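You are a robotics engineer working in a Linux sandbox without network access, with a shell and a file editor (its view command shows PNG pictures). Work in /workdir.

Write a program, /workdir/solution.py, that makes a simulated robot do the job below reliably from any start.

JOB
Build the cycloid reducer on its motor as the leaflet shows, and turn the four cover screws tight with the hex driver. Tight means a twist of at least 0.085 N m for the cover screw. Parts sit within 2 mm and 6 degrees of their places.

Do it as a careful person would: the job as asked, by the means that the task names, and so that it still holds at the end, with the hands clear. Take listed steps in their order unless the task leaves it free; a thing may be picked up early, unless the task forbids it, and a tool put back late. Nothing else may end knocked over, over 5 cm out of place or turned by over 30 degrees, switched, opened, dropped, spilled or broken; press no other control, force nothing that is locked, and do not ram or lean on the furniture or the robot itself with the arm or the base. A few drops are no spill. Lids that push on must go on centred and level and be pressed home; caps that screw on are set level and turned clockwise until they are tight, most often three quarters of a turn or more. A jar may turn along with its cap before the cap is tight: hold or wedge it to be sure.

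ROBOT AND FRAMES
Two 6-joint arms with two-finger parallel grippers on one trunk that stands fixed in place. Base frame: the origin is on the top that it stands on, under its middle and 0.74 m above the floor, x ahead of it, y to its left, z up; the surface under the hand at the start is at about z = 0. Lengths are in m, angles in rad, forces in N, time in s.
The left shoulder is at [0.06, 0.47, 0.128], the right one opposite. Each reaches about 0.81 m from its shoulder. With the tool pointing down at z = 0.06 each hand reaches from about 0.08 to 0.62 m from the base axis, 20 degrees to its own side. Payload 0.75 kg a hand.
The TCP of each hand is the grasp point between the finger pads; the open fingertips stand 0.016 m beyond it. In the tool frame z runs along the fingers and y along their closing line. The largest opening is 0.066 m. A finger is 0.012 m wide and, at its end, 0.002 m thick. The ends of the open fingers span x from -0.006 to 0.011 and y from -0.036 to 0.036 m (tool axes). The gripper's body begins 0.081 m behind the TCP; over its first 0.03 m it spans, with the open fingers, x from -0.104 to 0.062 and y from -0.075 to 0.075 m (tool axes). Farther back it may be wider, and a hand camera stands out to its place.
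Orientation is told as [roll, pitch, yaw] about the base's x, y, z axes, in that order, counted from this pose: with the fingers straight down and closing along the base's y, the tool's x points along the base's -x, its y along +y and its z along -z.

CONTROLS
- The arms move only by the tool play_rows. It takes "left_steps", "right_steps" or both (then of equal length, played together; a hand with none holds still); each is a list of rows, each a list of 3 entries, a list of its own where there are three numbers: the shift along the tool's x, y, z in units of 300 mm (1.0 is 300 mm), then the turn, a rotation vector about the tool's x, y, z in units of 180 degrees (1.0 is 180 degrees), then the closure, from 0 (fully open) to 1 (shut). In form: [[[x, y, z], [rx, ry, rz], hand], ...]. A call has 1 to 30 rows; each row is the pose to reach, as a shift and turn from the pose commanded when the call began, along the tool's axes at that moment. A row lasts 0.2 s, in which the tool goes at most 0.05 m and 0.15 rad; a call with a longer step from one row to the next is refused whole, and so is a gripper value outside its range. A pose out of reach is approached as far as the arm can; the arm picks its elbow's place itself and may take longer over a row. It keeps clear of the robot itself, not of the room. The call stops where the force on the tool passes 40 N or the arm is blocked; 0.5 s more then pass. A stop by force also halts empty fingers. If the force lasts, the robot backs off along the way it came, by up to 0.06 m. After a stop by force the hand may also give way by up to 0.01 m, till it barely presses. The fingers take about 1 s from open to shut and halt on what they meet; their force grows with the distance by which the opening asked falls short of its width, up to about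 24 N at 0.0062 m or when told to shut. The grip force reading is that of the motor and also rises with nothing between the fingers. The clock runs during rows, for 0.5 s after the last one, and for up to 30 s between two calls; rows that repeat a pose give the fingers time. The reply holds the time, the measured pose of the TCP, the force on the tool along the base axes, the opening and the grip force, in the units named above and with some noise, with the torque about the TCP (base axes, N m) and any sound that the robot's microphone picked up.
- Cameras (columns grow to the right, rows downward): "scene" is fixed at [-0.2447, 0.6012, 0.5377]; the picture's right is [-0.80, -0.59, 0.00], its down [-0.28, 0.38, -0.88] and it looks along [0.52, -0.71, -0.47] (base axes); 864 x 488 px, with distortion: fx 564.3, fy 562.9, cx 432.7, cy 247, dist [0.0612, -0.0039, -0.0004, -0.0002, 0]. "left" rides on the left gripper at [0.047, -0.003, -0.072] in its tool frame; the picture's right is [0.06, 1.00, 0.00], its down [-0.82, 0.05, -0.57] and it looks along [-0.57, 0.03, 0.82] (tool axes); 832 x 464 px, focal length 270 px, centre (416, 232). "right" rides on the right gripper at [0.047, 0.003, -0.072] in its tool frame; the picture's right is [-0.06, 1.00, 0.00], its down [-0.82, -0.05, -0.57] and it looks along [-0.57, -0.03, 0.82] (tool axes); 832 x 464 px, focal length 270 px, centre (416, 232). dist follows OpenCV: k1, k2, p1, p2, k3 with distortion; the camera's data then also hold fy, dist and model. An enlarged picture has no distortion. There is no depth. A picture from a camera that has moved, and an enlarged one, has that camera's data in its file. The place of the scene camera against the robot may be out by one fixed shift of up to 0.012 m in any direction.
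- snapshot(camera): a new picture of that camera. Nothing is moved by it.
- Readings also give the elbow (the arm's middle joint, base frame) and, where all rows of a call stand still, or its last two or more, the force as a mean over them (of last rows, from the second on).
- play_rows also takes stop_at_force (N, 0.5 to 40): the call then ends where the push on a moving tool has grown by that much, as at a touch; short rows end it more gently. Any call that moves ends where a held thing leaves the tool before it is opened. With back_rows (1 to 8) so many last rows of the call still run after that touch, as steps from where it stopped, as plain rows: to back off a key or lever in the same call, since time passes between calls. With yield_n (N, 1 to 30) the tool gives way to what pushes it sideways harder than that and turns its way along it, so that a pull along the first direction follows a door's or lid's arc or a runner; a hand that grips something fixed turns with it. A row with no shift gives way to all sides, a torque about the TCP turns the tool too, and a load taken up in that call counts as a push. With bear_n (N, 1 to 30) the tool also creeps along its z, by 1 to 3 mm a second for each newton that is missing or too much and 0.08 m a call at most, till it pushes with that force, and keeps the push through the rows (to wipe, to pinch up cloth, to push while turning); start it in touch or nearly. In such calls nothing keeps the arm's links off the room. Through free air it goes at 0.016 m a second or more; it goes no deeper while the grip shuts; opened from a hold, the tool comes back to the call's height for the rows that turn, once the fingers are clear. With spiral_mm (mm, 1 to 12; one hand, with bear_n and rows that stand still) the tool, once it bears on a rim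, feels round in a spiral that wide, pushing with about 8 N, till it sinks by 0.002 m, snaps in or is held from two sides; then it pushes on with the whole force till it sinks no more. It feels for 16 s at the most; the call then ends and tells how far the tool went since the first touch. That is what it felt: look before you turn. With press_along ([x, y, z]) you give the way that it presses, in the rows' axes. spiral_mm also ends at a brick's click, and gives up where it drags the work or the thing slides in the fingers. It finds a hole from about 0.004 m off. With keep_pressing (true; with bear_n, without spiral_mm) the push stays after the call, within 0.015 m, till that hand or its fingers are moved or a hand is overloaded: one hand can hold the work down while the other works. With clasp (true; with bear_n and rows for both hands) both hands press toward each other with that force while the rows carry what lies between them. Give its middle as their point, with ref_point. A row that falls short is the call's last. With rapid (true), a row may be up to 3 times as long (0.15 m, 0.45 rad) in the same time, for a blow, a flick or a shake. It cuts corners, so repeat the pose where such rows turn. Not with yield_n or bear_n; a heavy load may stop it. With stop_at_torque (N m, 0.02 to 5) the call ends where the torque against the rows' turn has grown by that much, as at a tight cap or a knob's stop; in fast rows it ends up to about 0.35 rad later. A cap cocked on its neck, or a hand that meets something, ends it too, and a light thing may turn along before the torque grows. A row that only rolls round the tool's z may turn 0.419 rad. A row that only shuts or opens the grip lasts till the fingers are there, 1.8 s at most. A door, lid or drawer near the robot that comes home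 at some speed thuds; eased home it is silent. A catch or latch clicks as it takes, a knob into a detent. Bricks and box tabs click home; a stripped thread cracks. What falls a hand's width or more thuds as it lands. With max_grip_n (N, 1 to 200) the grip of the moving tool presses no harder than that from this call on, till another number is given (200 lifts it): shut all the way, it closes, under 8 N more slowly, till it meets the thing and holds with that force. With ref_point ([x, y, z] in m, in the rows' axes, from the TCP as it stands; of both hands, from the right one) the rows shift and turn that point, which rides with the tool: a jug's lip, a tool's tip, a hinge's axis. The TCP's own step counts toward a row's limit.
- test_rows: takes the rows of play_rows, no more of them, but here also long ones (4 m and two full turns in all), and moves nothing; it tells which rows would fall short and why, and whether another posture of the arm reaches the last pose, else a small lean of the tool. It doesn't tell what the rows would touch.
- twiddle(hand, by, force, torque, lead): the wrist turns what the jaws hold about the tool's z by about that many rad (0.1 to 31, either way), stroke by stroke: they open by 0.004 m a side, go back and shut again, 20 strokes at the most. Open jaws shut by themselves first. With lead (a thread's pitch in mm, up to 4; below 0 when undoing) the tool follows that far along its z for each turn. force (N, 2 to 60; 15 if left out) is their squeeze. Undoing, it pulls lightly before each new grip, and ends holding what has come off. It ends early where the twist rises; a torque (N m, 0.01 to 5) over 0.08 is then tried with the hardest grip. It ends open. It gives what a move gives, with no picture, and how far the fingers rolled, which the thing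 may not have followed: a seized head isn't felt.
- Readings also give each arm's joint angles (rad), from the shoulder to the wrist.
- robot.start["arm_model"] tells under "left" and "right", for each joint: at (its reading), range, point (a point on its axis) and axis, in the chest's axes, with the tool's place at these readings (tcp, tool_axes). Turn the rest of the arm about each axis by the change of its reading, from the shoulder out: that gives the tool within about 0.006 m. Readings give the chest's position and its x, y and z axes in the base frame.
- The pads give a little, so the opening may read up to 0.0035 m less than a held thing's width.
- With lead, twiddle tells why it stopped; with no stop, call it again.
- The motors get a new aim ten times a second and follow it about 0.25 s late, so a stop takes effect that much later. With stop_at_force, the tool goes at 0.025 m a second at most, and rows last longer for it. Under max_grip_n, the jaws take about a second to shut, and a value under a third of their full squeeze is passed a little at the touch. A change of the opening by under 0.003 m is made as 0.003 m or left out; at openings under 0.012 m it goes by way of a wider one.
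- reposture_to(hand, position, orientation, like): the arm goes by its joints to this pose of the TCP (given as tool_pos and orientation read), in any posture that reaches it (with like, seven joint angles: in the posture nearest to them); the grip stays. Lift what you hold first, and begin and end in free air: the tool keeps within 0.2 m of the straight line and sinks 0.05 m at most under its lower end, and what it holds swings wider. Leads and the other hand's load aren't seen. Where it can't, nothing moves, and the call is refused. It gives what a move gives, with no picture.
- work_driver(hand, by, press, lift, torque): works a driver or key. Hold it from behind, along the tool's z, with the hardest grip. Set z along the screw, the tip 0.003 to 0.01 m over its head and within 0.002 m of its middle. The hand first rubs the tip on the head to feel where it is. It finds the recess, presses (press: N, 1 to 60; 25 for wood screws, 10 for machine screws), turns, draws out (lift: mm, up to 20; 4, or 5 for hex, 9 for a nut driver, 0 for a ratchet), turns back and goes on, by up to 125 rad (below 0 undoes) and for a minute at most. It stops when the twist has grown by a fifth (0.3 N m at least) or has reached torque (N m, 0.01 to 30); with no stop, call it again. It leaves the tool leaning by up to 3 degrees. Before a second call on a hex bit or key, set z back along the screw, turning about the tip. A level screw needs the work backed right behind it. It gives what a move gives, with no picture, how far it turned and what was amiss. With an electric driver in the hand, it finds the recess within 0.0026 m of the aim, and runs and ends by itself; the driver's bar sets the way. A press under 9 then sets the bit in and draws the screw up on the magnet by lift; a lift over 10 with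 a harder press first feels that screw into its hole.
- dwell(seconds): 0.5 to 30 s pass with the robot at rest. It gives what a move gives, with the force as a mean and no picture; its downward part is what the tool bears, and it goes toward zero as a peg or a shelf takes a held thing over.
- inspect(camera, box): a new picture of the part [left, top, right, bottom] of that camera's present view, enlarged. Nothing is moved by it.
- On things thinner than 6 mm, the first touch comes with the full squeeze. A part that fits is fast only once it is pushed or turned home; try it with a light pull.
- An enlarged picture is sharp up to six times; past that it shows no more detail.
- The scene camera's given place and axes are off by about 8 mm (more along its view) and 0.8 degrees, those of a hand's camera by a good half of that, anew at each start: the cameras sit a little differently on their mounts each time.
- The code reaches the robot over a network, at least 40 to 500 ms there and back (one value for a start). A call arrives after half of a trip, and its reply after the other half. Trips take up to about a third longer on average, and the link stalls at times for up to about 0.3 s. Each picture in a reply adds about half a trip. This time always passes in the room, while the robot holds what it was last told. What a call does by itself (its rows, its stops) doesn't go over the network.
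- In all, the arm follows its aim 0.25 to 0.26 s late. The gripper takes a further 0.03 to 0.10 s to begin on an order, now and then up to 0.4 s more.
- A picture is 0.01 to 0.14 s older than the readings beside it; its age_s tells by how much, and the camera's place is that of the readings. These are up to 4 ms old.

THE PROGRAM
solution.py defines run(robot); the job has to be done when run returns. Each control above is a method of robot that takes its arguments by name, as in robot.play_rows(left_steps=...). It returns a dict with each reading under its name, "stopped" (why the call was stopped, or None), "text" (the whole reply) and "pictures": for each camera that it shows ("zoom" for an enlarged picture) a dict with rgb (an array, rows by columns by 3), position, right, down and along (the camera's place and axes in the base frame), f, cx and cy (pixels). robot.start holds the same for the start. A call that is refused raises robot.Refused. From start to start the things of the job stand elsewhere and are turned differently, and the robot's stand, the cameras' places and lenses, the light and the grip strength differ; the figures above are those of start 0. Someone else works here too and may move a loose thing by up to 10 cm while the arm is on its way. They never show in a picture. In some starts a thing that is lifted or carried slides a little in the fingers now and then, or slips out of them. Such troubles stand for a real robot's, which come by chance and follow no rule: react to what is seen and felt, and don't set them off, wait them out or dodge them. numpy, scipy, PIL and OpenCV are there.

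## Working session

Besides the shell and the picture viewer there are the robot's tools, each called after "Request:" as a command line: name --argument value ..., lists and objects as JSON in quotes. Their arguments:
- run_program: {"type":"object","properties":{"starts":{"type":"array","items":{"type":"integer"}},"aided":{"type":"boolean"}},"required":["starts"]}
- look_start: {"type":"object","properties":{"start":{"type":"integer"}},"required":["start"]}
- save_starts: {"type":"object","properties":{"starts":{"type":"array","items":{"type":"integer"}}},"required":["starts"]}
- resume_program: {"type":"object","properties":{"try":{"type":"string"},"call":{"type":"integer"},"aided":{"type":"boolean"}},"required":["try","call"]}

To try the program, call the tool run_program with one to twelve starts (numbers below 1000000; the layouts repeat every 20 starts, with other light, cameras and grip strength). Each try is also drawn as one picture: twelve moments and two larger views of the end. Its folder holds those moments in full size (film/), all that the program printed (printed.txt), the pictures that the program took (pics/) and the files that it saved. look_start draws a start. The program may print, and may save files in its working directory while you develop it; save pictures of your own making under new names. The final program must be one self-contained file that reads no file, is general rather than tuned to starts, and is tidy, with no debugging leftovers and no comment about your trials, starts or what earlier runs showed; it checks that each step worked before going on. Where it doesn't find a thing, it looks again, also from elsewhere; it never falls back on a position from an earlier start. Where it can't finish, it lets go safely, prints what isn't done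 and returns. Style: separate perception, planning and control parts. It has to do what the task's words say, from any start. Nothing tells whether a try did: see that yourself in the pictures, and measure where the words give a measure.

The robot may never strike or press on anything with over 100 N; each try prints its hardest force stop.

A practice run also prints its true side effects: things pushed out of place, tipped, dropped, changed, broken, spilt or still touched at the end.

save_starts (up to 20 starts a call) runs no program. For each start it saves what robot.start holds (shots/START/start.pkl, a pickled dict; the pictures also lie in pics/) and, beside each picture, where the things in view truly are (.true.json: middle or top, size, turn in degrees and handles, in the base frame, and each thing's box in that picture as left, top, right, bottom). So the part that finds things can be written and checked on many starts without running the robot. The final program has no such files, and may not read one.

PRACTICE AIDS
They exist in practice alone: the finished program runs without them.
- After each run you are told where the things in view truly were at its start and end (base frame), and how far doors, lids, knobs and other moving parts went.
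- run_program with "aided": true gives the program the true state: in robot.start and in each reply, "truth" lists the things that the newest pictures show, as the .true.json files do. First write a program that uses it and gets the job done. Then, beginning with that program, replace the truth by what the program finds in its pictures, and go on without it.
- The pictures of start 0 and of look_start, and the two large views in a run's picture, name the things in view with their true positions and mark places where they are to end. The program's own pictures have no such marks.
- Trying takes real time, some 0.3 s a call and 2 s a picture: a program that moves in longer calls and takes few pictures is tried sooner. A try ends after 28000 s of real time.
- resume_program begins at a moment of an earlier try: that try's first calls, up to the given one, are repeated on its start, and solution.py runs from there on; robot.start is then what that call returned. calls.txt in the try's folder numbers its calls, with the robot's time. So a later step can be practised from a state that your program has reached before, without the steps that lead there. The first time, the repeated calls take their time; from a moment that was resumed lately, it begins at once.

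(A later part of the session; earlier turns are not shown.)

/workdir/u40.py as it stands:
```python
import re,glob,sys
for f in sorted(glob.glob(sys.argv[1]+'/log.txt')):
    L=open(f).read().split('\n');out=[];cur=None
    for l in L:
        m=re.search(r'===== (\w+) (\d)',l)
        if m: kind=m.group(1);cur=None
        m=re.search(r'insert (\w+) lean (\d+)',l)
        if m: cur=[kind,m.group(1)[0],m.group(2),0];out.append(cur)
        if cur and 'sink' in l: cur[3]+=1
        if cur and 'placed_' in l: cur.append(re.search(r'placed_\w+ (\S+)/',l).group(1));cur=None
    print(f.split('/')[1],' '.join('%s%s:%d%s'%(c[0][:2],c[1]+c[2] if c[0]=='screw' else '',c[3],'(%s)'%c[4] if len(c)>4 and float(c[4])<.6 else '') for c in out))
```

```bash
cd /workdir && python3 u40.py 'runs/064*' 2>&1 | cut -c1-220; for d in runs/064*; do echo $d; grep -n "===== bearing" -A26 $d/log.txt | grep -E "sink|lower|circle|push|placed|held|insert" | sed -n 3,12p | cut -c1-140; done
```

```text
064_start121 fl:1 be:1 co:2 scr49:1 scr50:1 scl50:1 scr49:1
064_start123 fl:1 be:1 co:1 scl50:8 scr50:2 scl49:1 scr49:2
064_start125 fl:1 be:1 co:1 scl50:1 scl50:1 scl50:1 scl49:3
064_start126 fl:1 be:1 co:1 scr56:1 scl49:13 scr50:3 scl50:1 scr49:1
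064_start128 fl:1 be:1 co:1 scr50:1 scr50:1 scr49:8 scl49:3
064_start129 fl:1 be:1 co:1 scl50:9 scl49:13 scl50:2 scr50:4 scr50:1
064_start136 fl:1 be:1 co:1 scr49:1 scr50:2 scl43:5 scr50:1
064_start137 fl:2 be:1
runs/064_start121
46-[128 242s]  insert right lean 12
47-[129 242s]   030_held_bearing 0.67/371 [ 0.1 -0.2  0.4  0.3 -0.2 -0. ] true-err [10.6 -0.2 -0.8] tilt 0 0.1s
48-[129 242s]   031_held_bearing 0.67/371 [ 0.1 -0.2  0.4  0.3 -0.2 -0. ] true-err [10.6 -0.2 -0.8] tilt 0 0.1s
50-[133 246s]   sink -> [ 0.3  0.4 -0.5 -0.1  0.1 -0. ] trim [-0.4 -0.8  1.2]
51-[137 252s]   lower -> [ 0.1  1.  23.9  0.7 -0.4 -0.1] F[3.5, 8.6, 3.5]
52-[138 257s]  circle -> [-0.5  0.3 23.3  0.3 -0.2  0. ] F[-1.1, -1.3, -2.4] (0.002, 5)
53-[142 262s]  033_placed_bearing 0.72/442 [-0.3 -0.3 23.   0.2 -0.3 -0. ] true-err [ 9.8 -0.4 -1. ] tilt 0 0.2s
56-[149 278s]   sink -> [ 0.6  0.3 -1.   0.2  0.1 -0.1] trim [-0.9  1.1  0. ]
57-[152 283s]   lower -> [ 0.2  1.1 23.  -0.4 -0.2 -0.1] F[-0.5, 1.4, 9.3]
59-[162 298s]   push -> [ 0.2  1.1 -0.4  0.3  0.3  0. ] F[-0.5, -0.4, 0.4]
runs/064_start123
46-[127 236s]  insert right lean 12
47-[128 236s]   030_held_bearing 0.83/371 [-0.3  0.3  0.9 -0.  -0.1 -0. ] true-err [-2.9 -1.  -0.7] tilt 0 0.1s
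49-[132 241s]   sink -> [ 0.8 -0.8  0.1 -0.1 -0.1 -0.4] trim [ 0.4 -0.1  1.6]
50-[136 247s]   lower -> [ 0.5  0.  25.8  0.6 -0.1  0.2] F[5.2, 7.8, 11.5]
51-[137 252s]  circle -> [-0.5 -0.2 25.5 -0.1  0.   0. ] F[5.8, 9.7, 9.1] (0.002, 5)
52-[141 256s]  032_placed_bearing 0.84/422 [ 0.6 -0.1 25.3  0.5  0.6 -0. ] true-err [-3.3 -1.1 -0.9] tilt 1 0.2s
55-[148 272s]   sink -> [ 0.5  0.1  0.3  0.1 -0.1 -0.2] trim [0.4 0.1 0.9]
56-[151 277s]   lower -> [ 0.1 -1.  26.  -0.6 -0.2 -0.2] F[4.1, -8.3, 10.0]
58-[163 294s]   push -> [-1.   0.1 -0.1 -0.1 -0.1 -0.3] F[-5.2, 9.0, -2.6]
60-[165 296s]  034_placed_bearing 0.62/442 [ 0.3  0.4 -1.2 -0.2 -0.1  0. ] true-err [-2.7 -0.7 -0.3] tilt 0 0.6s
runs/064_start125
41-[116 190s]  insert right lean 12
42-[117 190s]   023_held_bearing 0.74/380 [ 0.2 -1.1  0.  -0.1  0.1  0.1] true-err [ 5.4  4.4 -1.2] tilt 0 0.1s
44-[121 194s]   sink -> [-0.4 -0.1  0.4 -0.1  0.  -0.1] trim [ 0.4 -0.9  0.9]
45-[125 199s]   lower -> [ 0.7  0.  24.7  0.8 -0.2 -0.4] F[5.6, 6.9, 9.5]
46-[126 204s]  circle -> [ 0.4 -0.4 24.4  0.2  0.  -0.3] F[-0.2, -1.3, 1.4] (0.002, 5)
47-[130 208s]  025_placed_bearing 0.74/442 [-0.8  0.4 24.7 -0.6 -0.5 -0. ] true-err [ 4.8  4.6 -0.8] tilt 0 0.2s
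50-[136 217s]   sink -> [-0.3  0.6  1.3  0.  -0.  -0.2] trim [ 0.6 -1.2 -2.2]
51-[138 219s]   lower -> [ 0.2  0.8 26.5  0.5 -0.3 -0.2] F[5.4, 7.0, 9.9]
53-[151 235s]   push -> [ 0.3  0.2  0.9  0.4  0.  -0.1] F[-2.3, -3.6, -0.6]
55-[153 237s]  027_placed_bearing 0.48/442 [ 0.1  0.3 -1.3 -0.3  0.1 -0. ] true-err [ 5.7  4.5 -0.8] tilt 0 0.6s
runs/064_start126
46-[128 203s]  insert right lean 1
47-[129 203s]   030_held_bearing 0.82/390 [ 0.1  0.   0.2 -0.2 -0.4  0.1] true-err [ 0.9 -2.7 -0.6] tilt 0 0.1s
49-[133 206s]   sink -> [ 0.3 -0.5  1.9 -0.2 -0.   0.2] trim [-1.1 -0.3 -1.5]
50-[137 211s]   lower -> [-0.6 -0.5 25.5  0.4 -0.3  0.1] F[3.3, 4.0, 13.8]
51-[138 216s]  circle -> [-0.7 -0.4 24.9  0.1 -0.1  0. ] F[6.4, 9.4, 10.4] (0.002, 5)
52-[142 219s]  032_placed_bearing 0.85/442 [ 0.5  1.1 25.5 -1.2  0.3  0. ] true-err [ 0.2 -2.9 -0.5] tilt 1 0.2s
55-[148 228s]   sink -> [ 0.2  0.3 -0.   0.1 -0.  -0.1] trim [ 0.2 -0.3 -1.2]
56-[151 231s]   lower -> [ 0.3 -0.1 26.5  0.3 -0.4 -0. ] F[3.9, 6.1, 13.6]
58-[162 245s]   push -> [ 0.2 -0.5 -0.4 -0.3 -0.1  0.1] F[4.1, 7.1, 4.3]
60-[164 247s]  034_placed_bearing 0.66/442 [ 0.   0.4 -1.7 -0.1 -0.3  0. ] true-err [ 0.7 -2.6 -0.7] tilt 1 0.6s
runs/064_start128
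46-[127 195s]  insert right lean 0
47-[128 195s]   030_held_bearing 0.81/391 [ 1.5 -0.4  0.6  0.2 -0.2  0.1] true-err [ 5.1 -5.2 -0.2] tilt 0 0.1s
49-[132 198s]   sink -> [-0.2  0.1  0.9  0.1 -0.1  0.1] trim [ 0.3 -0.7  1.1]
50-[136 203s]   lower -> [-1.   0.1 25.4  0.4  0.1  0.1] F[1.0, 3.4, 13.7]
51-[137 208s]  circle -> [-1.4 -0.3 25.2  0.1  0.2  0.1] F[4.6, 10.7, 7.5] (0.002, 5)
52-[141 211s]  032_placed_bearing 0.80/442 [-3.   0.  25.2 -1.9 -9.1  0.3] true-err [ 5.7 -4.6 -0.8] tilt 9 0.6s
55-[147 221s]   sink -> [ 0.1 -0.5 -0.1 -0.1 -0.   0.1] trim [-0.5 -0.6 -0.8]
56-[150 225s]   lower -> [-0.4 -0.3 28.8  0.6 -0.2  0.1] F[2.0, 5.3, 12.6]
58-[158 237s]   push -> [ 1.5 -3.1 -0.3 -0.3  0.1 -0.2] F[-3.1, -7.0, -2.6]
60-[160 240s]  034_placed_bearing 0.58/442 [-0.4 -0.3 -1.2 -0.3 -0.2  0. ] true-err [ 5.3 -3.9 -0.1] tilt 0 0.6s
runs/064_start129
45-[123 190s]  insert right lean 0
46-[124 190s]   027_held_bearing 0.62/383 [-0.4  0.  -0.1  0.3  0.5  0.1] true-err [-14.9   3.3  -1. ] tilt 0 0.1s
47-[124 190s]   028_held_bearing 0.62/383 [-0.4  0.  -0.1  0.3  0.5  0.1] true-err [-14.8   3.3  -1. ] tilt 0 0.1s
49-[128 193s]   sink -> [-0.  -1.4 -2.3 -0.2  0.1  0.2] trim [ 0.2 -1.   3.4]
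50-[131 197s]   lower -> [ 0.7 -1.5 25.1  0.2  0.1  0.2] F[8.6, 11.9, 6.5]
51-[132 201s]  circle -> [-0.3 -1.9 25.   0.1  0.1  0. ] F[-0.8, -1.7, -0.5] (0.002, 5)
52-[136 205s]  030_placed_bearing 0.87/442 [-0.4 -0.1 25.8 -0.4 -0.4 -0. ] true-err [-13.7   2.6  -0.4] tilt 0 0.2s
55-[142 215s]   sink -> [ 1.   1.   3.3  0.2 -0.   0.1] trim [-1.   0.3 -0.4]
56-[144 217s]   lower -> [ 0.7  1.  27.9  0.2 -0.2  0. ] F[3.7, 4.1, 8.4]
58-[154 228s]   push -> [-0.6  0.   0.5 -0.3  0.4 -0.2] F[0.8, 1.3, 3.1]
runs/064_start136
46-[121 189s]  insert right lean 23
47-[122 189s]   028_held_bearing 0.76/374 [ 0.4  0.5  0.4  0.4 -0.1 -0. ] true-err [-16.2  -2.9  -0.8] tilt 0 0.0s
49-[126 192s]   sink -> [-0.6 -0.8  1.9 -0.1  0.1  0. ] trim [ 0.3 -0.4  0.6]
50-[130 197s]   lower -> [ 1.   0.4 25.6  0.7 -0.3 -0. ] F[5.6, 11.6, 8.9]
51-[131 201s]  circle -> [ 1.1  0.6 25.7  0.5 -0.1 -0.1] F[8.7, 16.5, 8.0] (0.002, 5)
52-[135 204s]  030_placed_bearing 0.78/413 [-0.1 -0.  25.9 -0.3 -0.4 -0. ] true-err [-17.   -3.1  -0.2] tilt 0 0.2s
55-[142 219s]   sink -> [-0.3  0.7 -2.1 -0.  -0.   0.1] trim [0.4 0.3 0.6]
56-[144 221s]   lower -> [-0.2  0.4 26.4 -0.1 -0.   0. ] F[5.1, -7.2, 9.1]
57-[157 235s]   push -> [ 0.   1.5 -0.5  0.2  0.3  0.2] F[1.7, -1.1, 40.3]
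59-[159 238s]  032_placed_bearing 0.57/442 [-0.8  0.1 -1.4 -0.1  0.  -0. ] true-err [-17.7  -3.   -0.5] tilt 0 0.6s
runs/064_start137
58-[149 231s]  insert right lean 0
59-[150 231s]   037_held_bearing 0.74/383 [-1.5 -0.8  1.5 -0.  -0.   0. ] true-err [18.8 -0.4 -1.3] tilt 0 0.1s
61-[154 235s]   sink -> [ 1.2 -0.5 -0.2 -0.1  0.1 -0.1] trim [ 0.   0.6 -0.3]
62-[157 239s]   lower -> [ 2.   1.1 26.8  0.7 -0.3 -0.1] F[6.3, 11.1, 9.5]
63-[158 243s]  circle -> [ 1.1 -0.2 26.7  0.1  0.  -0.2] F[2.9, 6.2, 4.5] (0.002, 5)
64-[162 246s]  039_placed_bearing 0.80/422 [ 4.2  0.8 22.5 -6.  25.4  1.3] true-err [19.4 -0.5 -1.7] tilt 27 0.6s
67-[170 264s]   sink -> [ 1.2  1.4 -2.   0.3 -0.   0.3] trim [-0.1  0.   0.2]
68-[180 276s]   lower -> [-1.8 -1.5  9.7 -0.5 -0.3 -0.2] F[1.7, -3.6, 13.1]
70-[188 283s]   push -> [-1.9 -0.5  5.1 -0.2 -0.8 -0.1] F[3.4, -6.3, 4.4]
72-[190 285s]  041_placed_bearing 0.16/442 [-0.1  0.1 15.5  0.3 -0.4  0. ] true-err [12.2 -1.2 -5.7] tilt 48 0.6s
```

```bash
cd /workdir && cat src/c1_parts.py
```

```text
# ======================================================================================
# Perception: the parts of the kit.  The motor's frame lies on its plate, x toward the first pin.
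# ======================================================================================

PLATE_HEIGHT = 0.060
PINS = [44 * level(k * 2 * math.pi / 7)[:2] for k in range(7)]
POSTS = [np.array([52.0 * a, 52.0 * b]) for a, b in ((1, 1), (-1, 1), (-1, -1), (1, -1))]


def motor_shape():
    shape = Shape(1.3).cylinder(3, 16, 26).ring(3, 26).ring(2, 27).solid(4, 0, 16)
    for turn in range(4):
        shape.path(np.array([[62.75, -44, 0], [62.75, 44, 0]]) @ rot_z(turn * math.pi / 2))
    for at in PINS:
        shape.ring(3, 0, at).cylinder(3, 0, 20, at).ring(3, 20, at).ring(2, 21, at).solid(2, 19, 21, at)
    for at in POSTS:
        shape.cylinder(9, 0, 25.6, at).solid(6.25, 25, 28, at)
        shape.ring(9, 25.6, at).ring(6.25, 28, at).ring(4.1, 29, at).ring(3.1, 28, at)
    return shape


def roller_shape():
    return Shape(0.6).cylinder(7, 0.8, 15.2).ring(7, 0.8).ring(7, 15.2).ring(6.2, 16).ring(4, 16).ring(3.2, 15.2)


def cam_shape():
    """x points from the cam's middle away from its bore."""
    shape = Shape(0.6).cylinder(12, 0.3, 16.7).ring(12, 0.3).ring(11.9, 17)
    return shape.ring(5.55, 17, (-3, 0), (-2.37, 2.37)).path([[-7, -3.7, 17], [-7, 3.7, 17]])


def disc_shape():
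    """x points at a lobe."""
    turn = np.linspace(0, 2 * math.pi, 241)
    middle, outward = (44 * np.exp(1j * turn) + k * 3 * np.exp(7j * turn) for k in (1, 7))
    rim = middle - 7.5 * outward / np.abs(outward)
    shape = Shape(1.2).cylinder(16, 7.6, 15.9).ring(16, 15.9).ring(12.2, 15.9).solid(33.4, 0, 7.6)
    for height in (0, 7.6):
        shape.path(np.column_stack([rim.real, rim.imag, np.full(len(rim), height)]))
    for way in (level(k * math.pi / 3)[:2] for k in range(6)):
        shape.ring(6.55, 7.6, 24.5 * way).solid(10.4, 0, 7.6, 29 * way)
    return shape


def flange_shape():
    """x points at a pin."""
    shape = Shape(1.0).solid(29.7, 16.5, 21.3).ring(29.7, 16.5).ring(29.7, 21.3)
    shape.cylinder(12.45, 21.3, 49).ring(12.45, 49).ring(11.45, 50).ring(4.3, 50)
    for k in range(6):
        at = 24.5 * level(k * math.pi / 3)[:2]
        shape.cylinder(3, 0.5, 16.5, at).ring(3, 0.6, at)
    return shape


def bearing_shape():
    return Shape(1.0).cylinder(21, 0.5, 11.4).ring(21, 11.4).ring(18.6, 12).ring(14.75, 12).ring(12.7, 11.6)


def cover_shape():
    """The arms lie on the diagonals, as the posts do."""
    shape = Shape(1.5).cylinder(25, 6.7, 19.8).ring(25, 19.9).ring(22.15, 20)
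    for at in POSTS:
        way = heading(at)
        shape.ring(3.4, 6.7, at).ring(10.3, 6.7, at, (way - 1.5, way + 1.5))
        for share in np.linspace(0.4, 1, 6):
            shape.solid(10.2, 0, 6.7, share * at)
        for side in (-1, 1):
            shape.path(np.array([[30, side * 12.25, 6.7], [73, side * 10.3, 6.7]]) @ rot_z(-way))
    return shape


def screw_shape():
    """z runs from the tip to the head."""
    shape = Shape(0.4, 0.8, True).cylinder(2.72, 1, 16).solid(2.35, 0, 1).ring(2.35, 0)
    return shape.cylinder(4.85, 16, 21.5).solid(4.6, 21, 21.6).ring(4.85, 16).ring(4.6, 21.6)


def head_shape():
    """What shows of a screw in its hole."""
    return Shape(0.4).cylinder(4.9, 16.2, 21.4).ring(4.9, 21.4).ring(3.28, 22).ring(4.9, 16.2)


def socket_shape():
    """The floor and the scalloped mouth of a screw's socket; x points at a corner."""
    floor = [2.98 * level(k * math.pi / 3) + 18.8 * UP for k in range(7)]
    mouth = [(2.98, 2.58)[k % 2] * level(k * math.pi / 6) + (21.45, 21.1)[k % 2] * UP for k in range(13)]
    return Shape(0.2).path(floor).path(mouth)


def held_screw_shape():
    """What shows of a screw from as near as the fingers hold it."""
    return head_shape().cylinder(2.75, 0.5, 16).ring(2.75, 0.5)


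def driver_shape():
    """z runs from the tip to the handle, x through a corner of the handle and of the bit."""
    shape = Shape(1.0).solid(13.1, 67.5, 122).solid(8.1, 61, 125.6).solid(5.6, 52.4, 61).solid(2.3, 1, 52.4)
    corners = np.array([level(k * math.pi / 3) for k in range(7)])
    outline = [(6.9, 52.4), (9.0, 61.1), (15.3, 67.7), (15.3, 122.6), (11.0, 126)]
    for radius, height in outline[:1] + outline[2:]:
        shape.path(radius * corners + height * UP)
    for corner in corners[:6]:
        shape.path([radius * corner + height * UP for radius, height in outline[:-1]])
        shape.path([2.8 * corner + height * UP for height in (0.8, 51)])
    return shape.add(Shape(0.2).path(2.8 * corners), pose())


def slab(low, high, radius, half=(0, 0), at=(0, 0), turn=0.0):
    """An upright block with rounded corners, from mm: its middle as a pose, its half sizes and its rounding."""
    return pose(np.array([*at, (low + high) / 2]) * MM, rot_z(turn)), np.array([*half, (high - low) / 2]) * MM, radius * MM


def slab_points(slabs):
    """Points on the lower and upper rims of these slabs."""
    rim = np.array([level(k * math.pi / 6) for k in range(12)]).round(9)
    return np.vstack([apply(middle, rim * radius + np.sign(rim) * half * (share, share, 0) + end * half * UP)
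                      for middle, half, radius in slabs for end in (-1, 1)
                      for share in ((1, 0.75, 0.5) if half[0] else (1,))])


class Kind:
    """What is known of one kind of part; lengths are given in mm and angles in degrees.

    period is the turn after which it looks the same (0 for a round thing).  The fingers take it where it is
    width across: a standing one with their tips at floor, a lying one at hold.  tilts are those at which it rests.
    """

    def __init__(self, name, count, shape, slabs, period, width, floor, hold=0, tilts=(0,)):
        self.name, self.count, self.shape, self.slabs, self.period = name, count, shape, slabs, period * DEG
        self.width, self.floor, self.hold, self.tilts = width * MM, floor * MM, hold * MM, np.array(tilts) * DEG
        self.points = slab_points(slabs)
        self.height = self.points[:, 2].max()
        self.middle = self.height / 2 * UP
        self.size = np.linalg.norm(self.points - self.middle, axis=1).max()
        self.grain = 0.6 * MM if self.size < 0.025 else 1.2 * MM

    def shape_at(self, placement):
        """What shows of it in this pose: a screw stands on its tip only in a hole."""
        return head_shape() if self is SCREW and placement[2, 2] > 0.9 else self.shape

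    def resting(self, place, yaw, tilt):
        """Its pose with its middle over a place on a level surface."""
        rotation = rot_z(yaw) @ rot_y(tilt)
        lowest = (self.points @ rotation.T)[:, 2].min()
        return pose(place - (rotation @ self.middle) * (1, 1, 0) - lowest * UP, rotation)

    def turns(self):
        """The turns about its axis that make no difference."""
        return [pose(rotation=rot_z(turn)) for turn in np.arange(0, 6.2, self.period or 15 * DEG)]


ROLLER = Kind("roller", 7, roller_shape(), [slab(0, 16, 7)], 0, 14, 4.5, 11, (0, 90))
CAM = Kind("cam", 1, cam_shape(), [slab(0, 17, 12)], 360, 24, 6, 12)
DISC = Kind("disc", 1, disc_shape(), [slab(0, 7.6, 39.5), slab(0, 16.6, 16)], 60, 32, 9.6)
FLANGE = Kind("flange", 1, flange_shape(), [slab(0, 21.3, 30), slab(0, 50, 12.5)], 60, 25, 31, 40)
BEARING = Kind("bearing", 1, bearing_shape(), [slab(0, 12, 21)], 0, 42, 3)
COVER = Kind("cover", 1, cover_shape(), [slab(0, 6.8, 11.5, (72.5, 0), turn=k * math.pi / 4) for k in (1, 3)]
             + [slab(0, 6.8, 27.5), slab(0, 20, 25)], 90, 50, 9.5)
SCREW = Kind("screw", 4, screw_shape(), [slab(0.5, 16, 3), slab(16, 22, 5)], 0, 10, 16.8, 18.4, (81.5, 180))
DRIVER = Kind("driver", 1, driver_shape(), [slab(0, 55, 3), slab(52, 66, 9), slab(66, 126, 15.4)], 60, 26.7, 76, 86)
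PARTS = [ROLLER, CAM, DISC, FLANGE, BEARING, COVER, SCREW]
```

```bash
cd /workdir && cat src/c3_fit.py src/e3_grasp.py
```

```text
# ======================================================================================
# Perception: the exact pose of one thing in a close view
# ======================================================================================


def spans(width, step):
    """Values about zero, at most step apart, that cover this width."""
    return np.linspace(-width / 2, width / 2, 1 + 2 * math.ceil(width / 2 / step))


def fit_fingers(view, hand, opening):
    view.blocked[:] = 0
    guesses = [shifted(hand, depth * unit(hand[:3, 3] - view.camera[:3, 3])) for depth in spans(0.024, 0.004)]
    return locate(view, finger_shape(opening), guesses, 0.02, [0.006] * 3 + [0.009] * 3, 0.7 * MM, 4)


def fit_motor(view, shape, guess, reach, sweep):
    """The bare motor.  Only its pins tell its quarter turns apart, so each quarter of the sweep gets its own fit."""
    sight, fits = unit(guess[:3, 3] - view.camera[:3, 3]), []
    for turns in np.array_split(spans(sweep, 0.06), math.ceil(sweep / 1.6)):
        guesses = [shifted(guess, depth * sight) @ pose(rotation=rot_z(turn))
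                   for turn in turns for depth in spans(0.8 * reach, 0.01)]
        fits.append(locate(view, shape, guesses, reach, [0.02] * 3 + [0.1] * 3, 1.5 * MM + reach / 80, 5))
    return max(fits, key=lambda fit: fit.share)


def fit_resting(view, kind, placement, reach, sweep=0.0):
    """A thing that rests near this pose, turned by up to half the sweep about the vertical."""
    middle = apply(placement, kind.middle)
    turns = sweep > 0 or (kind is not FLANGE and (kind.period > 0 or abs(placement[2, 2]) < 0.9))
    guesses = [turned(placement, middle, turn * UP) for turn in spans(sweep, 8 * DEG)]
    spread = [0.005, 0.005, 0.002, 0.005, 0.005, 0.1 if turns else 0.001]
    return locate(view, kind.shape_at(placement), guesses, reach, spread, kind.grain, frame=pose(middle))


def fit_fallen(view, kind, placement, reach):
    """A thing that rests near this place in any of the ways that it can."""
    place = np.array([*apply(placement, kind.middle)[:2], apply(placement, kind.points)[:, 2].min()])
    if kind is SCREW and placement[2, 2] > 0.9:
        return fit_resting(view, kind, placement, reach)
    fits = []
    for tilt in kind.tilts:
        sweep = 2 * math.pi if 0.1 < tilt < 3.0 else kind.period
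        fits.append(fit_resting(view, kind, kind.resting(place, heading(placement[:3, 0]), tilt), reach, sweep))
        if fits[-1].share > 0.75:
            break
    return max(fits, key=lambda fit: fit.share)


def pin_contrast(view, flange):
    """How much the hue changes across the outlines of the pins of a flange in this pose."""
    points, pixels, normals = visible_edges(view, FLANGE.shape, flange)
    inner, outer = view.sample(pixels + np.array([[[-1.5]], [[1.5]]]) * normals, 1.0)
    step = (outer - inner)[points[:, 2] < 0.016]
    return np.linalg.norm(step - 0.75 * step.mean(1, keepdims=True), axis=1).sum() / (len(step) + 5)


def tip_contrast(view, screw):
    """How clearly (0 to 1) the tip of a screw in this pose stands out."""
    points, pixels, normals = visible_edges(view, held_screw_shape(), screw)
    tip = points[:, 2] < 0.7 * MM
    if not tip.any():
        return 0.0
    inner, outer = view.sample(pixels[tip] + np.array([[[-2]], [[2]]]) * normals[tip], 1.0)
    return np.minimum(np.linalg.norm(outer - inner, axis=1) / 40, 1).sum() / (tip.sum() + 3)


def fit_held_screw(view, hand, held, play):
    """Its head alone hardly shows how a screw leans, so the fit with the clearest tip is taken."""
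    view.blocked[:], pads = 0, hand @ pose(PAD)
    spread = [0.002, 0.0007, 0.002, 0.025, 0.06, 0.025]
    fits = [locate(view, held_screw_shape(), [turned(hand @ held, pads[:3, 3], turn * hand[:3, 1])], 0.003 * play, spread,
                   0.3 * MM, 2, pads) for turn in spans(0.4 * play, 0.05)]
    swings = [angle_between(fit.pose[:3, 2], (hand @ held)[:3, 2]) / (0.2 * play) for fit in fits]
    merits = [fit.share * tip_contrast(view, fit.pose) * math.exp(-swing ** 2) for fit, swing in zip(fits, swings)]
    return fits[np.argmax(merits)]


def fit_held(view, kind, hand, held, play=1.0):
    """A thing between the fingers: it can slide along them and turn about their closing line."""
    if kind is SCREW:
        return fit_held_screw(view, hand, held, play)
    pads = hand @ pose(HANDLE_PAD if kind is DRIVER else PAD)
    guesses = [shifted(turned(hand @ held, pads[:3, 3], turn * hand[:3, 1]), depth * hand[:3, 2])
               for turn in spans(0.3 * (play - 1), 0.08) for depth in spans(0.008 * (play - 1), 0.004)]
    spread = [0.002, 0.0007, 0.002, 0.025, 0.06, 0.025]
    if kind is DRIVER:
        guesses = [guess @ pose(rotation=rot_z(turn)) for guess in guesses for turn in spans(0.6 * (play - 1), 0.15)]
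        spread = np.array([0.001, 0.0005, 0.001, 0.025, 0.04, 0.025]) * play
    fit = locate(view, kind.shape, guesses, 0.003 * play, spread, kind.grain, frame=pads)
    if kind is FLANGE:
        fit.pose = max((fit.pose @ pose(rotation=rot_z(turn)) for turn in spans(24 * DEG, 0.4 * DEG)),
                       key=lambda placement: pin_contrast(view, placement))
    return fit


def fit_assembly(view, shape, motor):
    return locate(view, shape, [motor], 0.003, [0.002, 0.002, 0.002, 0.01, 0.01, 0.01], keep=2)


def fit_seated(view, kind, seat, heights, play=0.0004):
    """A thing that is on its seat's axis, within play, but perhaps not down."""
    shape = kind.shape_at(seat)
    spread, frame = [play, play, 0.003, 0.02, 0.02, 0.08 if kind.period else 0.001], shifted(seat, kind.middle)
    return max((fit_edges([view], shape, shifted(seat, height * UP), spread, (1.4, 1.0, 0.7, 0.5, 0.35, 0.3), frame)
                for height in heights), key=lambda fit: fit.share)


def fit_placed(view, kind, seat, highest):
    """A part that was let go over its seat.  A screw or the bearing may have caught there at a slant."""
    heights = np.arange(0, highest + 0.005, 0.002)
    fit = fit_seated(view, kind, seat, heights[:-1])
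    if fit.share > 0.7 or kind not in (SCREW, BEARING):
        return fit
    guesses = [turned(shifted(seat, height * UP), apply(seat, height * UP), lean * level(way))
               for height in heights[-6:] for lean in (0.08, 0.17, 0.26, 0.35) for way in np.arange(12) * 30 * DEG]
    askew = locate(view, kind.shape_at(seat), guesses, 0.001, [0.001, 0.001, 0.002, 0.06, 0.06, 0.001], kind.grain, 8)
    return askew if askew.share > fit.share + 0.1 else fit


def fit_hole(view, mouth, reach):
    """The mouth of a hole in the cover or in the driver's stand, which is within reach of this point."""
    return locate(view, Shape(0.3, 0.5).ring(3.35, 0), [pose(mouth)], reach, [0.003, 0.003, 0.0002] + [0.002] * 3,
                  0.3 * MM, level=True)


def cam_twist(view, seat):
    """By how much the cam is turned from this pose, going by where its red ends at the flat of its bore."""
    across, along = np.meshgrid(np.arange(-8.8, -5.6, 0.02) * MM, np.linspace(-2.8, 2.8, 15) * MM)
    colours = view.sample(view.project(apply(seat, np.dstack([across, along, np.full(along.shape, CAM.height)]))))
    fall = gaussian_filter1d(colours[..., 0] - colours[..., 1], 4, order=1)
    return -math.atan(theilslopes(across[0, fall.argmin(1)], along[:, 0])[0])


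def fit_socket(view, screw):
    """How the socket is turned in a screw that has this pose."""
    spread, frame = [0.0001] * 3 + [0.002, 0.002, 0.1], screw @ pose(SCREW.height * UP)
    return max((fit_edges([view], socket_shape(), screw @ pose(rotation=rot_z(turn)), spread, (0.3, 0.2, 0.15, 0.12), frame)
                for turn in np.arange(8) * 7.5 * DEG), key=lambda fit: fit.share)


# ======================================================================================
# Planning: views and grasps
# ======================================================================================

TIP_CORNERS = np.array([[8.6, 0, 17.0], [-1.25, 0, 16.7]]) * MM
FULL_OPENING = 0.066
PLAY = 0.009
HOVER = 0.035

Grasp = collections.namedtuple("Grasp", "hand width cost")
Plan = collections.namedtuple("Plan", "cost arm grasp target", defaults=(math.inf, None, None, None))


class Aim:
    """How far from where it was seen a hole is to be sought, judged by the tries so far.

    reach is how far off the hole's middle a try is still likely to go in.
    """

    STEP = 0.2 * MM
    SHIFTS = np.moveaxis(np.mgrid[-20:21, -20:21, :1][..., 0], 0, 2) * STEP

    def __init__(self, reach):
        self.reach, self.belief = reach, self.near(0 * UP, 0.8 * MM)

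    def near(self, shift, width):
        return np.exp(-0.5 * (np.linalg.norm((self.SHIFTS - shift)[..., :2], axis=2) / width) ** 2)

    @property
    def shift(self):
        return self.SHIFTS.reshape(-1, 3)[gaussian_filter(self.belief, (self.reach + 0.2 * MM) / self.STEP).argmax()]

    def learn(self, shift, entered):
        chance = 0.8 * self.near(shift, self.reach)
        belief = self.belief * (chance + 0.01 if entered else 1 - chance)
        self.belief = gaussian_filter(belief / belief.sum(), 0.7)


def vantage(chain, mount, point, rotation, distance, off_axis=14 * DEG):
    """The joint angles at which the camera sees the point from this distance, clear of the fingers."""
    sight = mount[:3, 3] + distance * np.array([-math.sin(off_axis), 0, math.cos(off_axis)])
    return chain.reach(pose(point - rotation @ sight, rotation))


def survey_postures(chain, aside):
    """Postures from which one arm's camera covers its half of the bench, moved outward by aside."""
    postures = []
    for x, y, yaw, pitch in ((0.16, 0.22, 0, 0.42), (0.22, 0.22, 0, 0.2), (0.3, 0.22, 0, 0.05), (0.37, 0.22, 0, -0.12),
                             (0.42, 0.22, 0, -0.3), (0.27, 0.16, -1.1, -0.15)):
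        options = (chain.reach(pose([x, (y + aside) * chain.outward, 0.32], hand_rotation(yaw * chain.outward, pitch - less)))
                   for less in (0, 0.08, 0.16, 0.24, 0.32))
        postures += [angles for angles in options if strain(chain, angles) < math.inf][:1]
    return postures


def choose_vantage(obstacles, arm, point, distance, pitches, setbacks):
    """An easy posture from which the arm has a free view of the point, or None."""
    options = []
    for rank, pitch in enumerate(pitches):
        for yaw in YAWS:
            angles = vantage(arm.chain, arm.mount, point, hand_rotation(yaw, pitch), distance)
            if strain(arm.chain, angles) < math.inf:
                cost = strain(arm.chain, angles) + setback_cost(setbacks, arm, arm.chain.true_hand(angles))
                options.append((cost + 0.1 * rank + 0.1 * abs(angles[5]), angles))
    for _, angles in sorted(options, key=lambda option: option[0]):
        eye = apply(arm.chain.true_hand(angles), arm.mount[:3, 3])
        if obstacles.arm_gap(arm.chain, angles, FULL_OPENING) > 0.02 and not obstacles.hides(point, eye):
            return angles
    return None


def tips_below_pad(rotation):
    return ((PAD - TIP_CORNERS) @ rotation.T)[:, 2].max()


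def upright_grasp(kind, yaw, pitch):
    """The hand in the frame of a standing part."""
    rotation = hand_rotation(yaw, pitch)
    return pose((kind.floor + tips_below_pad(rotation)) * UP - rotation @ PAD, rotation)


def grasps(kind, placement, rough):
    """The ways to take a part that rests in this pose.  Rough ones do for moving it but not for fitting it."""
    axis = placement[:3, 2]
    if axis[2] > 0.9:
        in_view = {FLANGE: [-24, -30, -36, -46], SCREW: [0, -12, -24, 46, 52]}
        pitches = np.array(in_view[kind] if kind in in_view and not rough else [0, -12, 12, -24, 24, -36, 36, -46]) * DEG
        return [Grasp(upright_grasp(kind, yaw, pitch), kind.width, 0.8 * abs(pitch)) for pitch in pitches for yaw in YAWS]
    floor = apply(placement, kind.points)[:, 2].min()
    ways = [(180, -40, 0.0), (180, -32, 0.4), (180, -46, 0.3), (0, 32, 1.2)]
    if kind is SCREW:
        ways = [(180, -32, 0.0), (180, -26, 0.3), (180, -38, 0.5)]
    if rough:
        ways += [(yaw + flip, pitch, 0.5 * abs(pitch) * DEG + cost) for yaw, cost in ((0, 0), (90, 0.7), (25, 1), (-25, 1))
                 for flip in (0, 180) for pitch in (0, -15, 15, -30, 30, -42)]
    found = []
    for yaw, pitch, cost in ways:
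        rotation, lengthwise = hand_rotation(heading(axis) + yaw * DEG, pitch * DEG), yaw % 180 == 90
        centre = apply(placement, kind.middle if lengthwise else kind.hold * UP)
        pad = np.array([*centre[:2], max(centre[2], floor + 0.3 * MM + tips_below_pad(rotation))])
        pad -= (pad[2] - centre[2]) * math.tan(pitch * DEG) * level(heading(axis) + yaw * DEG)
        width = kind.height if lengthwise else kind.width
        found.append(Grasp(inverse(placement) @ pose(pad - rotation @ PAD, rotation), width, cost))
    return sorted(found, key=lambda grasp: grasp.cost)


def approach_cost(obstacles, chain, hand, opening, rise):
    """How awkward it is to come straight down to this pose from rise above it; inf where it can't be done."""
    cost, postures = 0.0, []
    for lift in (rise, 0, rise / 2):
        postures.append(chain.reach(shifted(hand, lift * UP)))
        cost = max(cost, strain(chain, postures[-1]))
        if cost == math.inf or np.abs(postures[0] - postures[-1]).max() > 0.8:
            return math.inf
    depth = -hand_spheres(round(opening, 3))[:, 2]
    wanted, spare = np.interp(depth, (-0.017, 0.0, 0.08), (0.001, 0.003, 0.007)), math.inf
    for lift in (0.0012, 0.012, rise):
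        spare = min(spare, (obstacles.hand_gaps(shifted(hand, lift * UP), opening) / wanted).min())
        if spare < 0.3:
            return math.inf
    if obstacles.arm_gap(chain, postures[0], opening) < 0.001:
        return math.inf
    return cost + 1.5 * max(0.0, 1.5 - spare) ** 2 + 0.1 * abs(postures[1][3])


class Planner:
    """Chooses arm, grasp and target for moving one thing.  setbacks are (arm, hand pose) that went wrong."""

    def __init__(self, scene, arms, thing, setbacks):
        self.scene, self.arms, self.thing, self.kind, self.setbacks = scene, arms, thing, thing.kind, setbacks
        self.obstacles, self.known = scene.obstacles(thing), {}

    def cost(self, arm, hand, width, rise):
        key = arm.side, width, rise, (hand.round(4) + 0.0).tobytes()
            self.known[key] = approach_cost(self.obstacles, arm.chain, hand, width + PLAY, rise)
            if self.known[key] < math.inf:
                self.known[key] += setback_cost(self.setbacks, arm, hand)

    def best_target(self, arm, grasp, targets, rise, start, bound=math.inf):
        """targets are (extra cost, pose), the cheapest first; start is the posture that the arm comes from."""
        best = Plan(bound)
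        for extra, target in targets:
            if extra >= best.cost:
                break
            cost = extra + self.cost(arm, target @ grasp.hand, grasp.width, rise)
            if cost < best.cost:
                cost += 0.05 * norm(arm.chain.reach(target @ grasp.hand) - start)
                best = min(best, Plan(cost, arm, grasp, target), key=lambda plan: plan.cost)
        return best

    def transfer(self, placement, targets, rise, rough=False, bound=math.inf):
        """The cheapest way from this pose to one of the targets in one grasp; no arm if none is under the bound."""
        best = Plan(bound)
        for grasp in grasps(self.kind, placement, rough):
            if grasp.cost + targets[0][0] >= best.cost:
                break
            for arm in self.arms:
                hand = placement @ grasp.hand
                cost = grasp.cost + self.cost(arm, hand, grasp.width, HOVER)
                if cost < best.cost:
                    plan = self.best_target(arm, grasp, targets, rise, arm.chain.reach(hand), best.cost - cost)
                    best = plan._replace(cost=plan.cost + cost) if plan.arm else best
        return best

    def free_places(self):
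        """Places on the bench with room all round, the roomiest first."""
        grid = np.array([(x, y, 0) for x in np.arange(0.1, 0.5, 0.01) for y in np.arange(-0.4, 0.41, 0.01)])
        room = np.minimum(*(self.obstacles.distances(grid + (0, 0, z)).min(0) + z / 2 for z in (0.002, 0.05)))
        merit = np.minimum(room - self.kind.size, 0.06) - 0.05 * np.linalg.norm(grid - (0.25, 0, 0), axis=1)
        places = []
        while len(places) < 14 and merit.max() > 0.004:
            places.append(grid[merit.argmax()])
            merit[np.linalg.norm(grid - places[-1], axis=1) < 0.07] = -1
        return places

    def resting_poses(self):
        """Poses on the free places that differ from the present one by a turn about the vertical alone."""
        tilt = min(self.kind.tilts, key=lambda tilt: abs(math.cos(tilt) - self.thing.pose[2, 2]))
        own = Rotation.from_matrix(self.thing.pose[:3, :3]).as_euler("ZYZ")[2] if tilt else 0.0
        return [self.kind.resting(place, yaw, tilt) @ pose(rotation=rot_z(own))
                for place in self.free_places() for yaw in YAWS[::2]]

    def relay(self, targets, rise, bound):
        """The cheapest way to a place on the bench from where the thing can go on to one of the targets."""
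        stops = [(self.transfer(stop, targets, rise, bound=bound).cost, stop) for stop in self.resting_poses()]
        stops = sorted((stop for stop in stops if stop[0] < bound), key=lambda stop: stop[0])
        return self.transfer(self.thing.pose, stops, HOVER, True, bound) if stops else Plan()

    def targets(self, seat):
        return [(0.0, seat @ turn) for turn in self.kind.turns()]

    def direct(self, seat, rise):
        return self.transfer(self.thing.pose, self.targets(seat), rise)

    def plan(self, seat, rise):
        """A plan, and whether it ends at the seat."""
        direct = self.direct(seat, rise)
        relay = self.relay(self.targets(seat), rise, min(direct.cost, 12) - 1) if direct.cost > 1.8 else Plan()
        return (relay, False) if relay.arm else (direct, True)

    def put_away(self, arm):
        """Where on the bench this arm can leave the thing that it holds."""
        grasp = Grasp(inverse(arm.held), arm.opening, 0.0)
        return self.best_target(arm, grasp, [(0.0, stop) for stop in self.resting_poses()], HOVER, arm.angles)

    def press(self, targets, opening):
        """How to bring the open fingertips level with its top, on either side; targets are (extra cost, its pose)."""
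        plans = []
        for pitch in np.array([0, -10, -20]) * DEG:
            rotation = hand_rotation(0, pitch)
            hand = pose(self.kind.height * UP - rotation @ TIP_CORNERS.mean(0), rotation)
            for arm in self.arms:
                costs = [(extra + approach_cost(self.obstacles, arm.chain, target @ hand, opening, 0.06), target)
                         for extra, target in targets]
                cost, target = min(costs, key=lambda pair: pair[0])
                cost += 3 * abs(pitch) + norm(arm.chain.shoulder - target[:3, 3])
                cost += setback_cost(self.setbacks, arm, target @ hand)
                plans.append(Plan(cost, arm, Grasp(hand, opening, 0.0), target) if cost < math.inf else Plan())
        return min(plans, key=lambda plan: plan.cost)


def setback_cost(setbacks, arm, hand):
    return sum(2.5 * math.exp(-norm(difference(hand, other) / np.repeat((0.06, 0.6), 3)) ** 2)
               for culprit, other in setbacks if culprit is arm)
```

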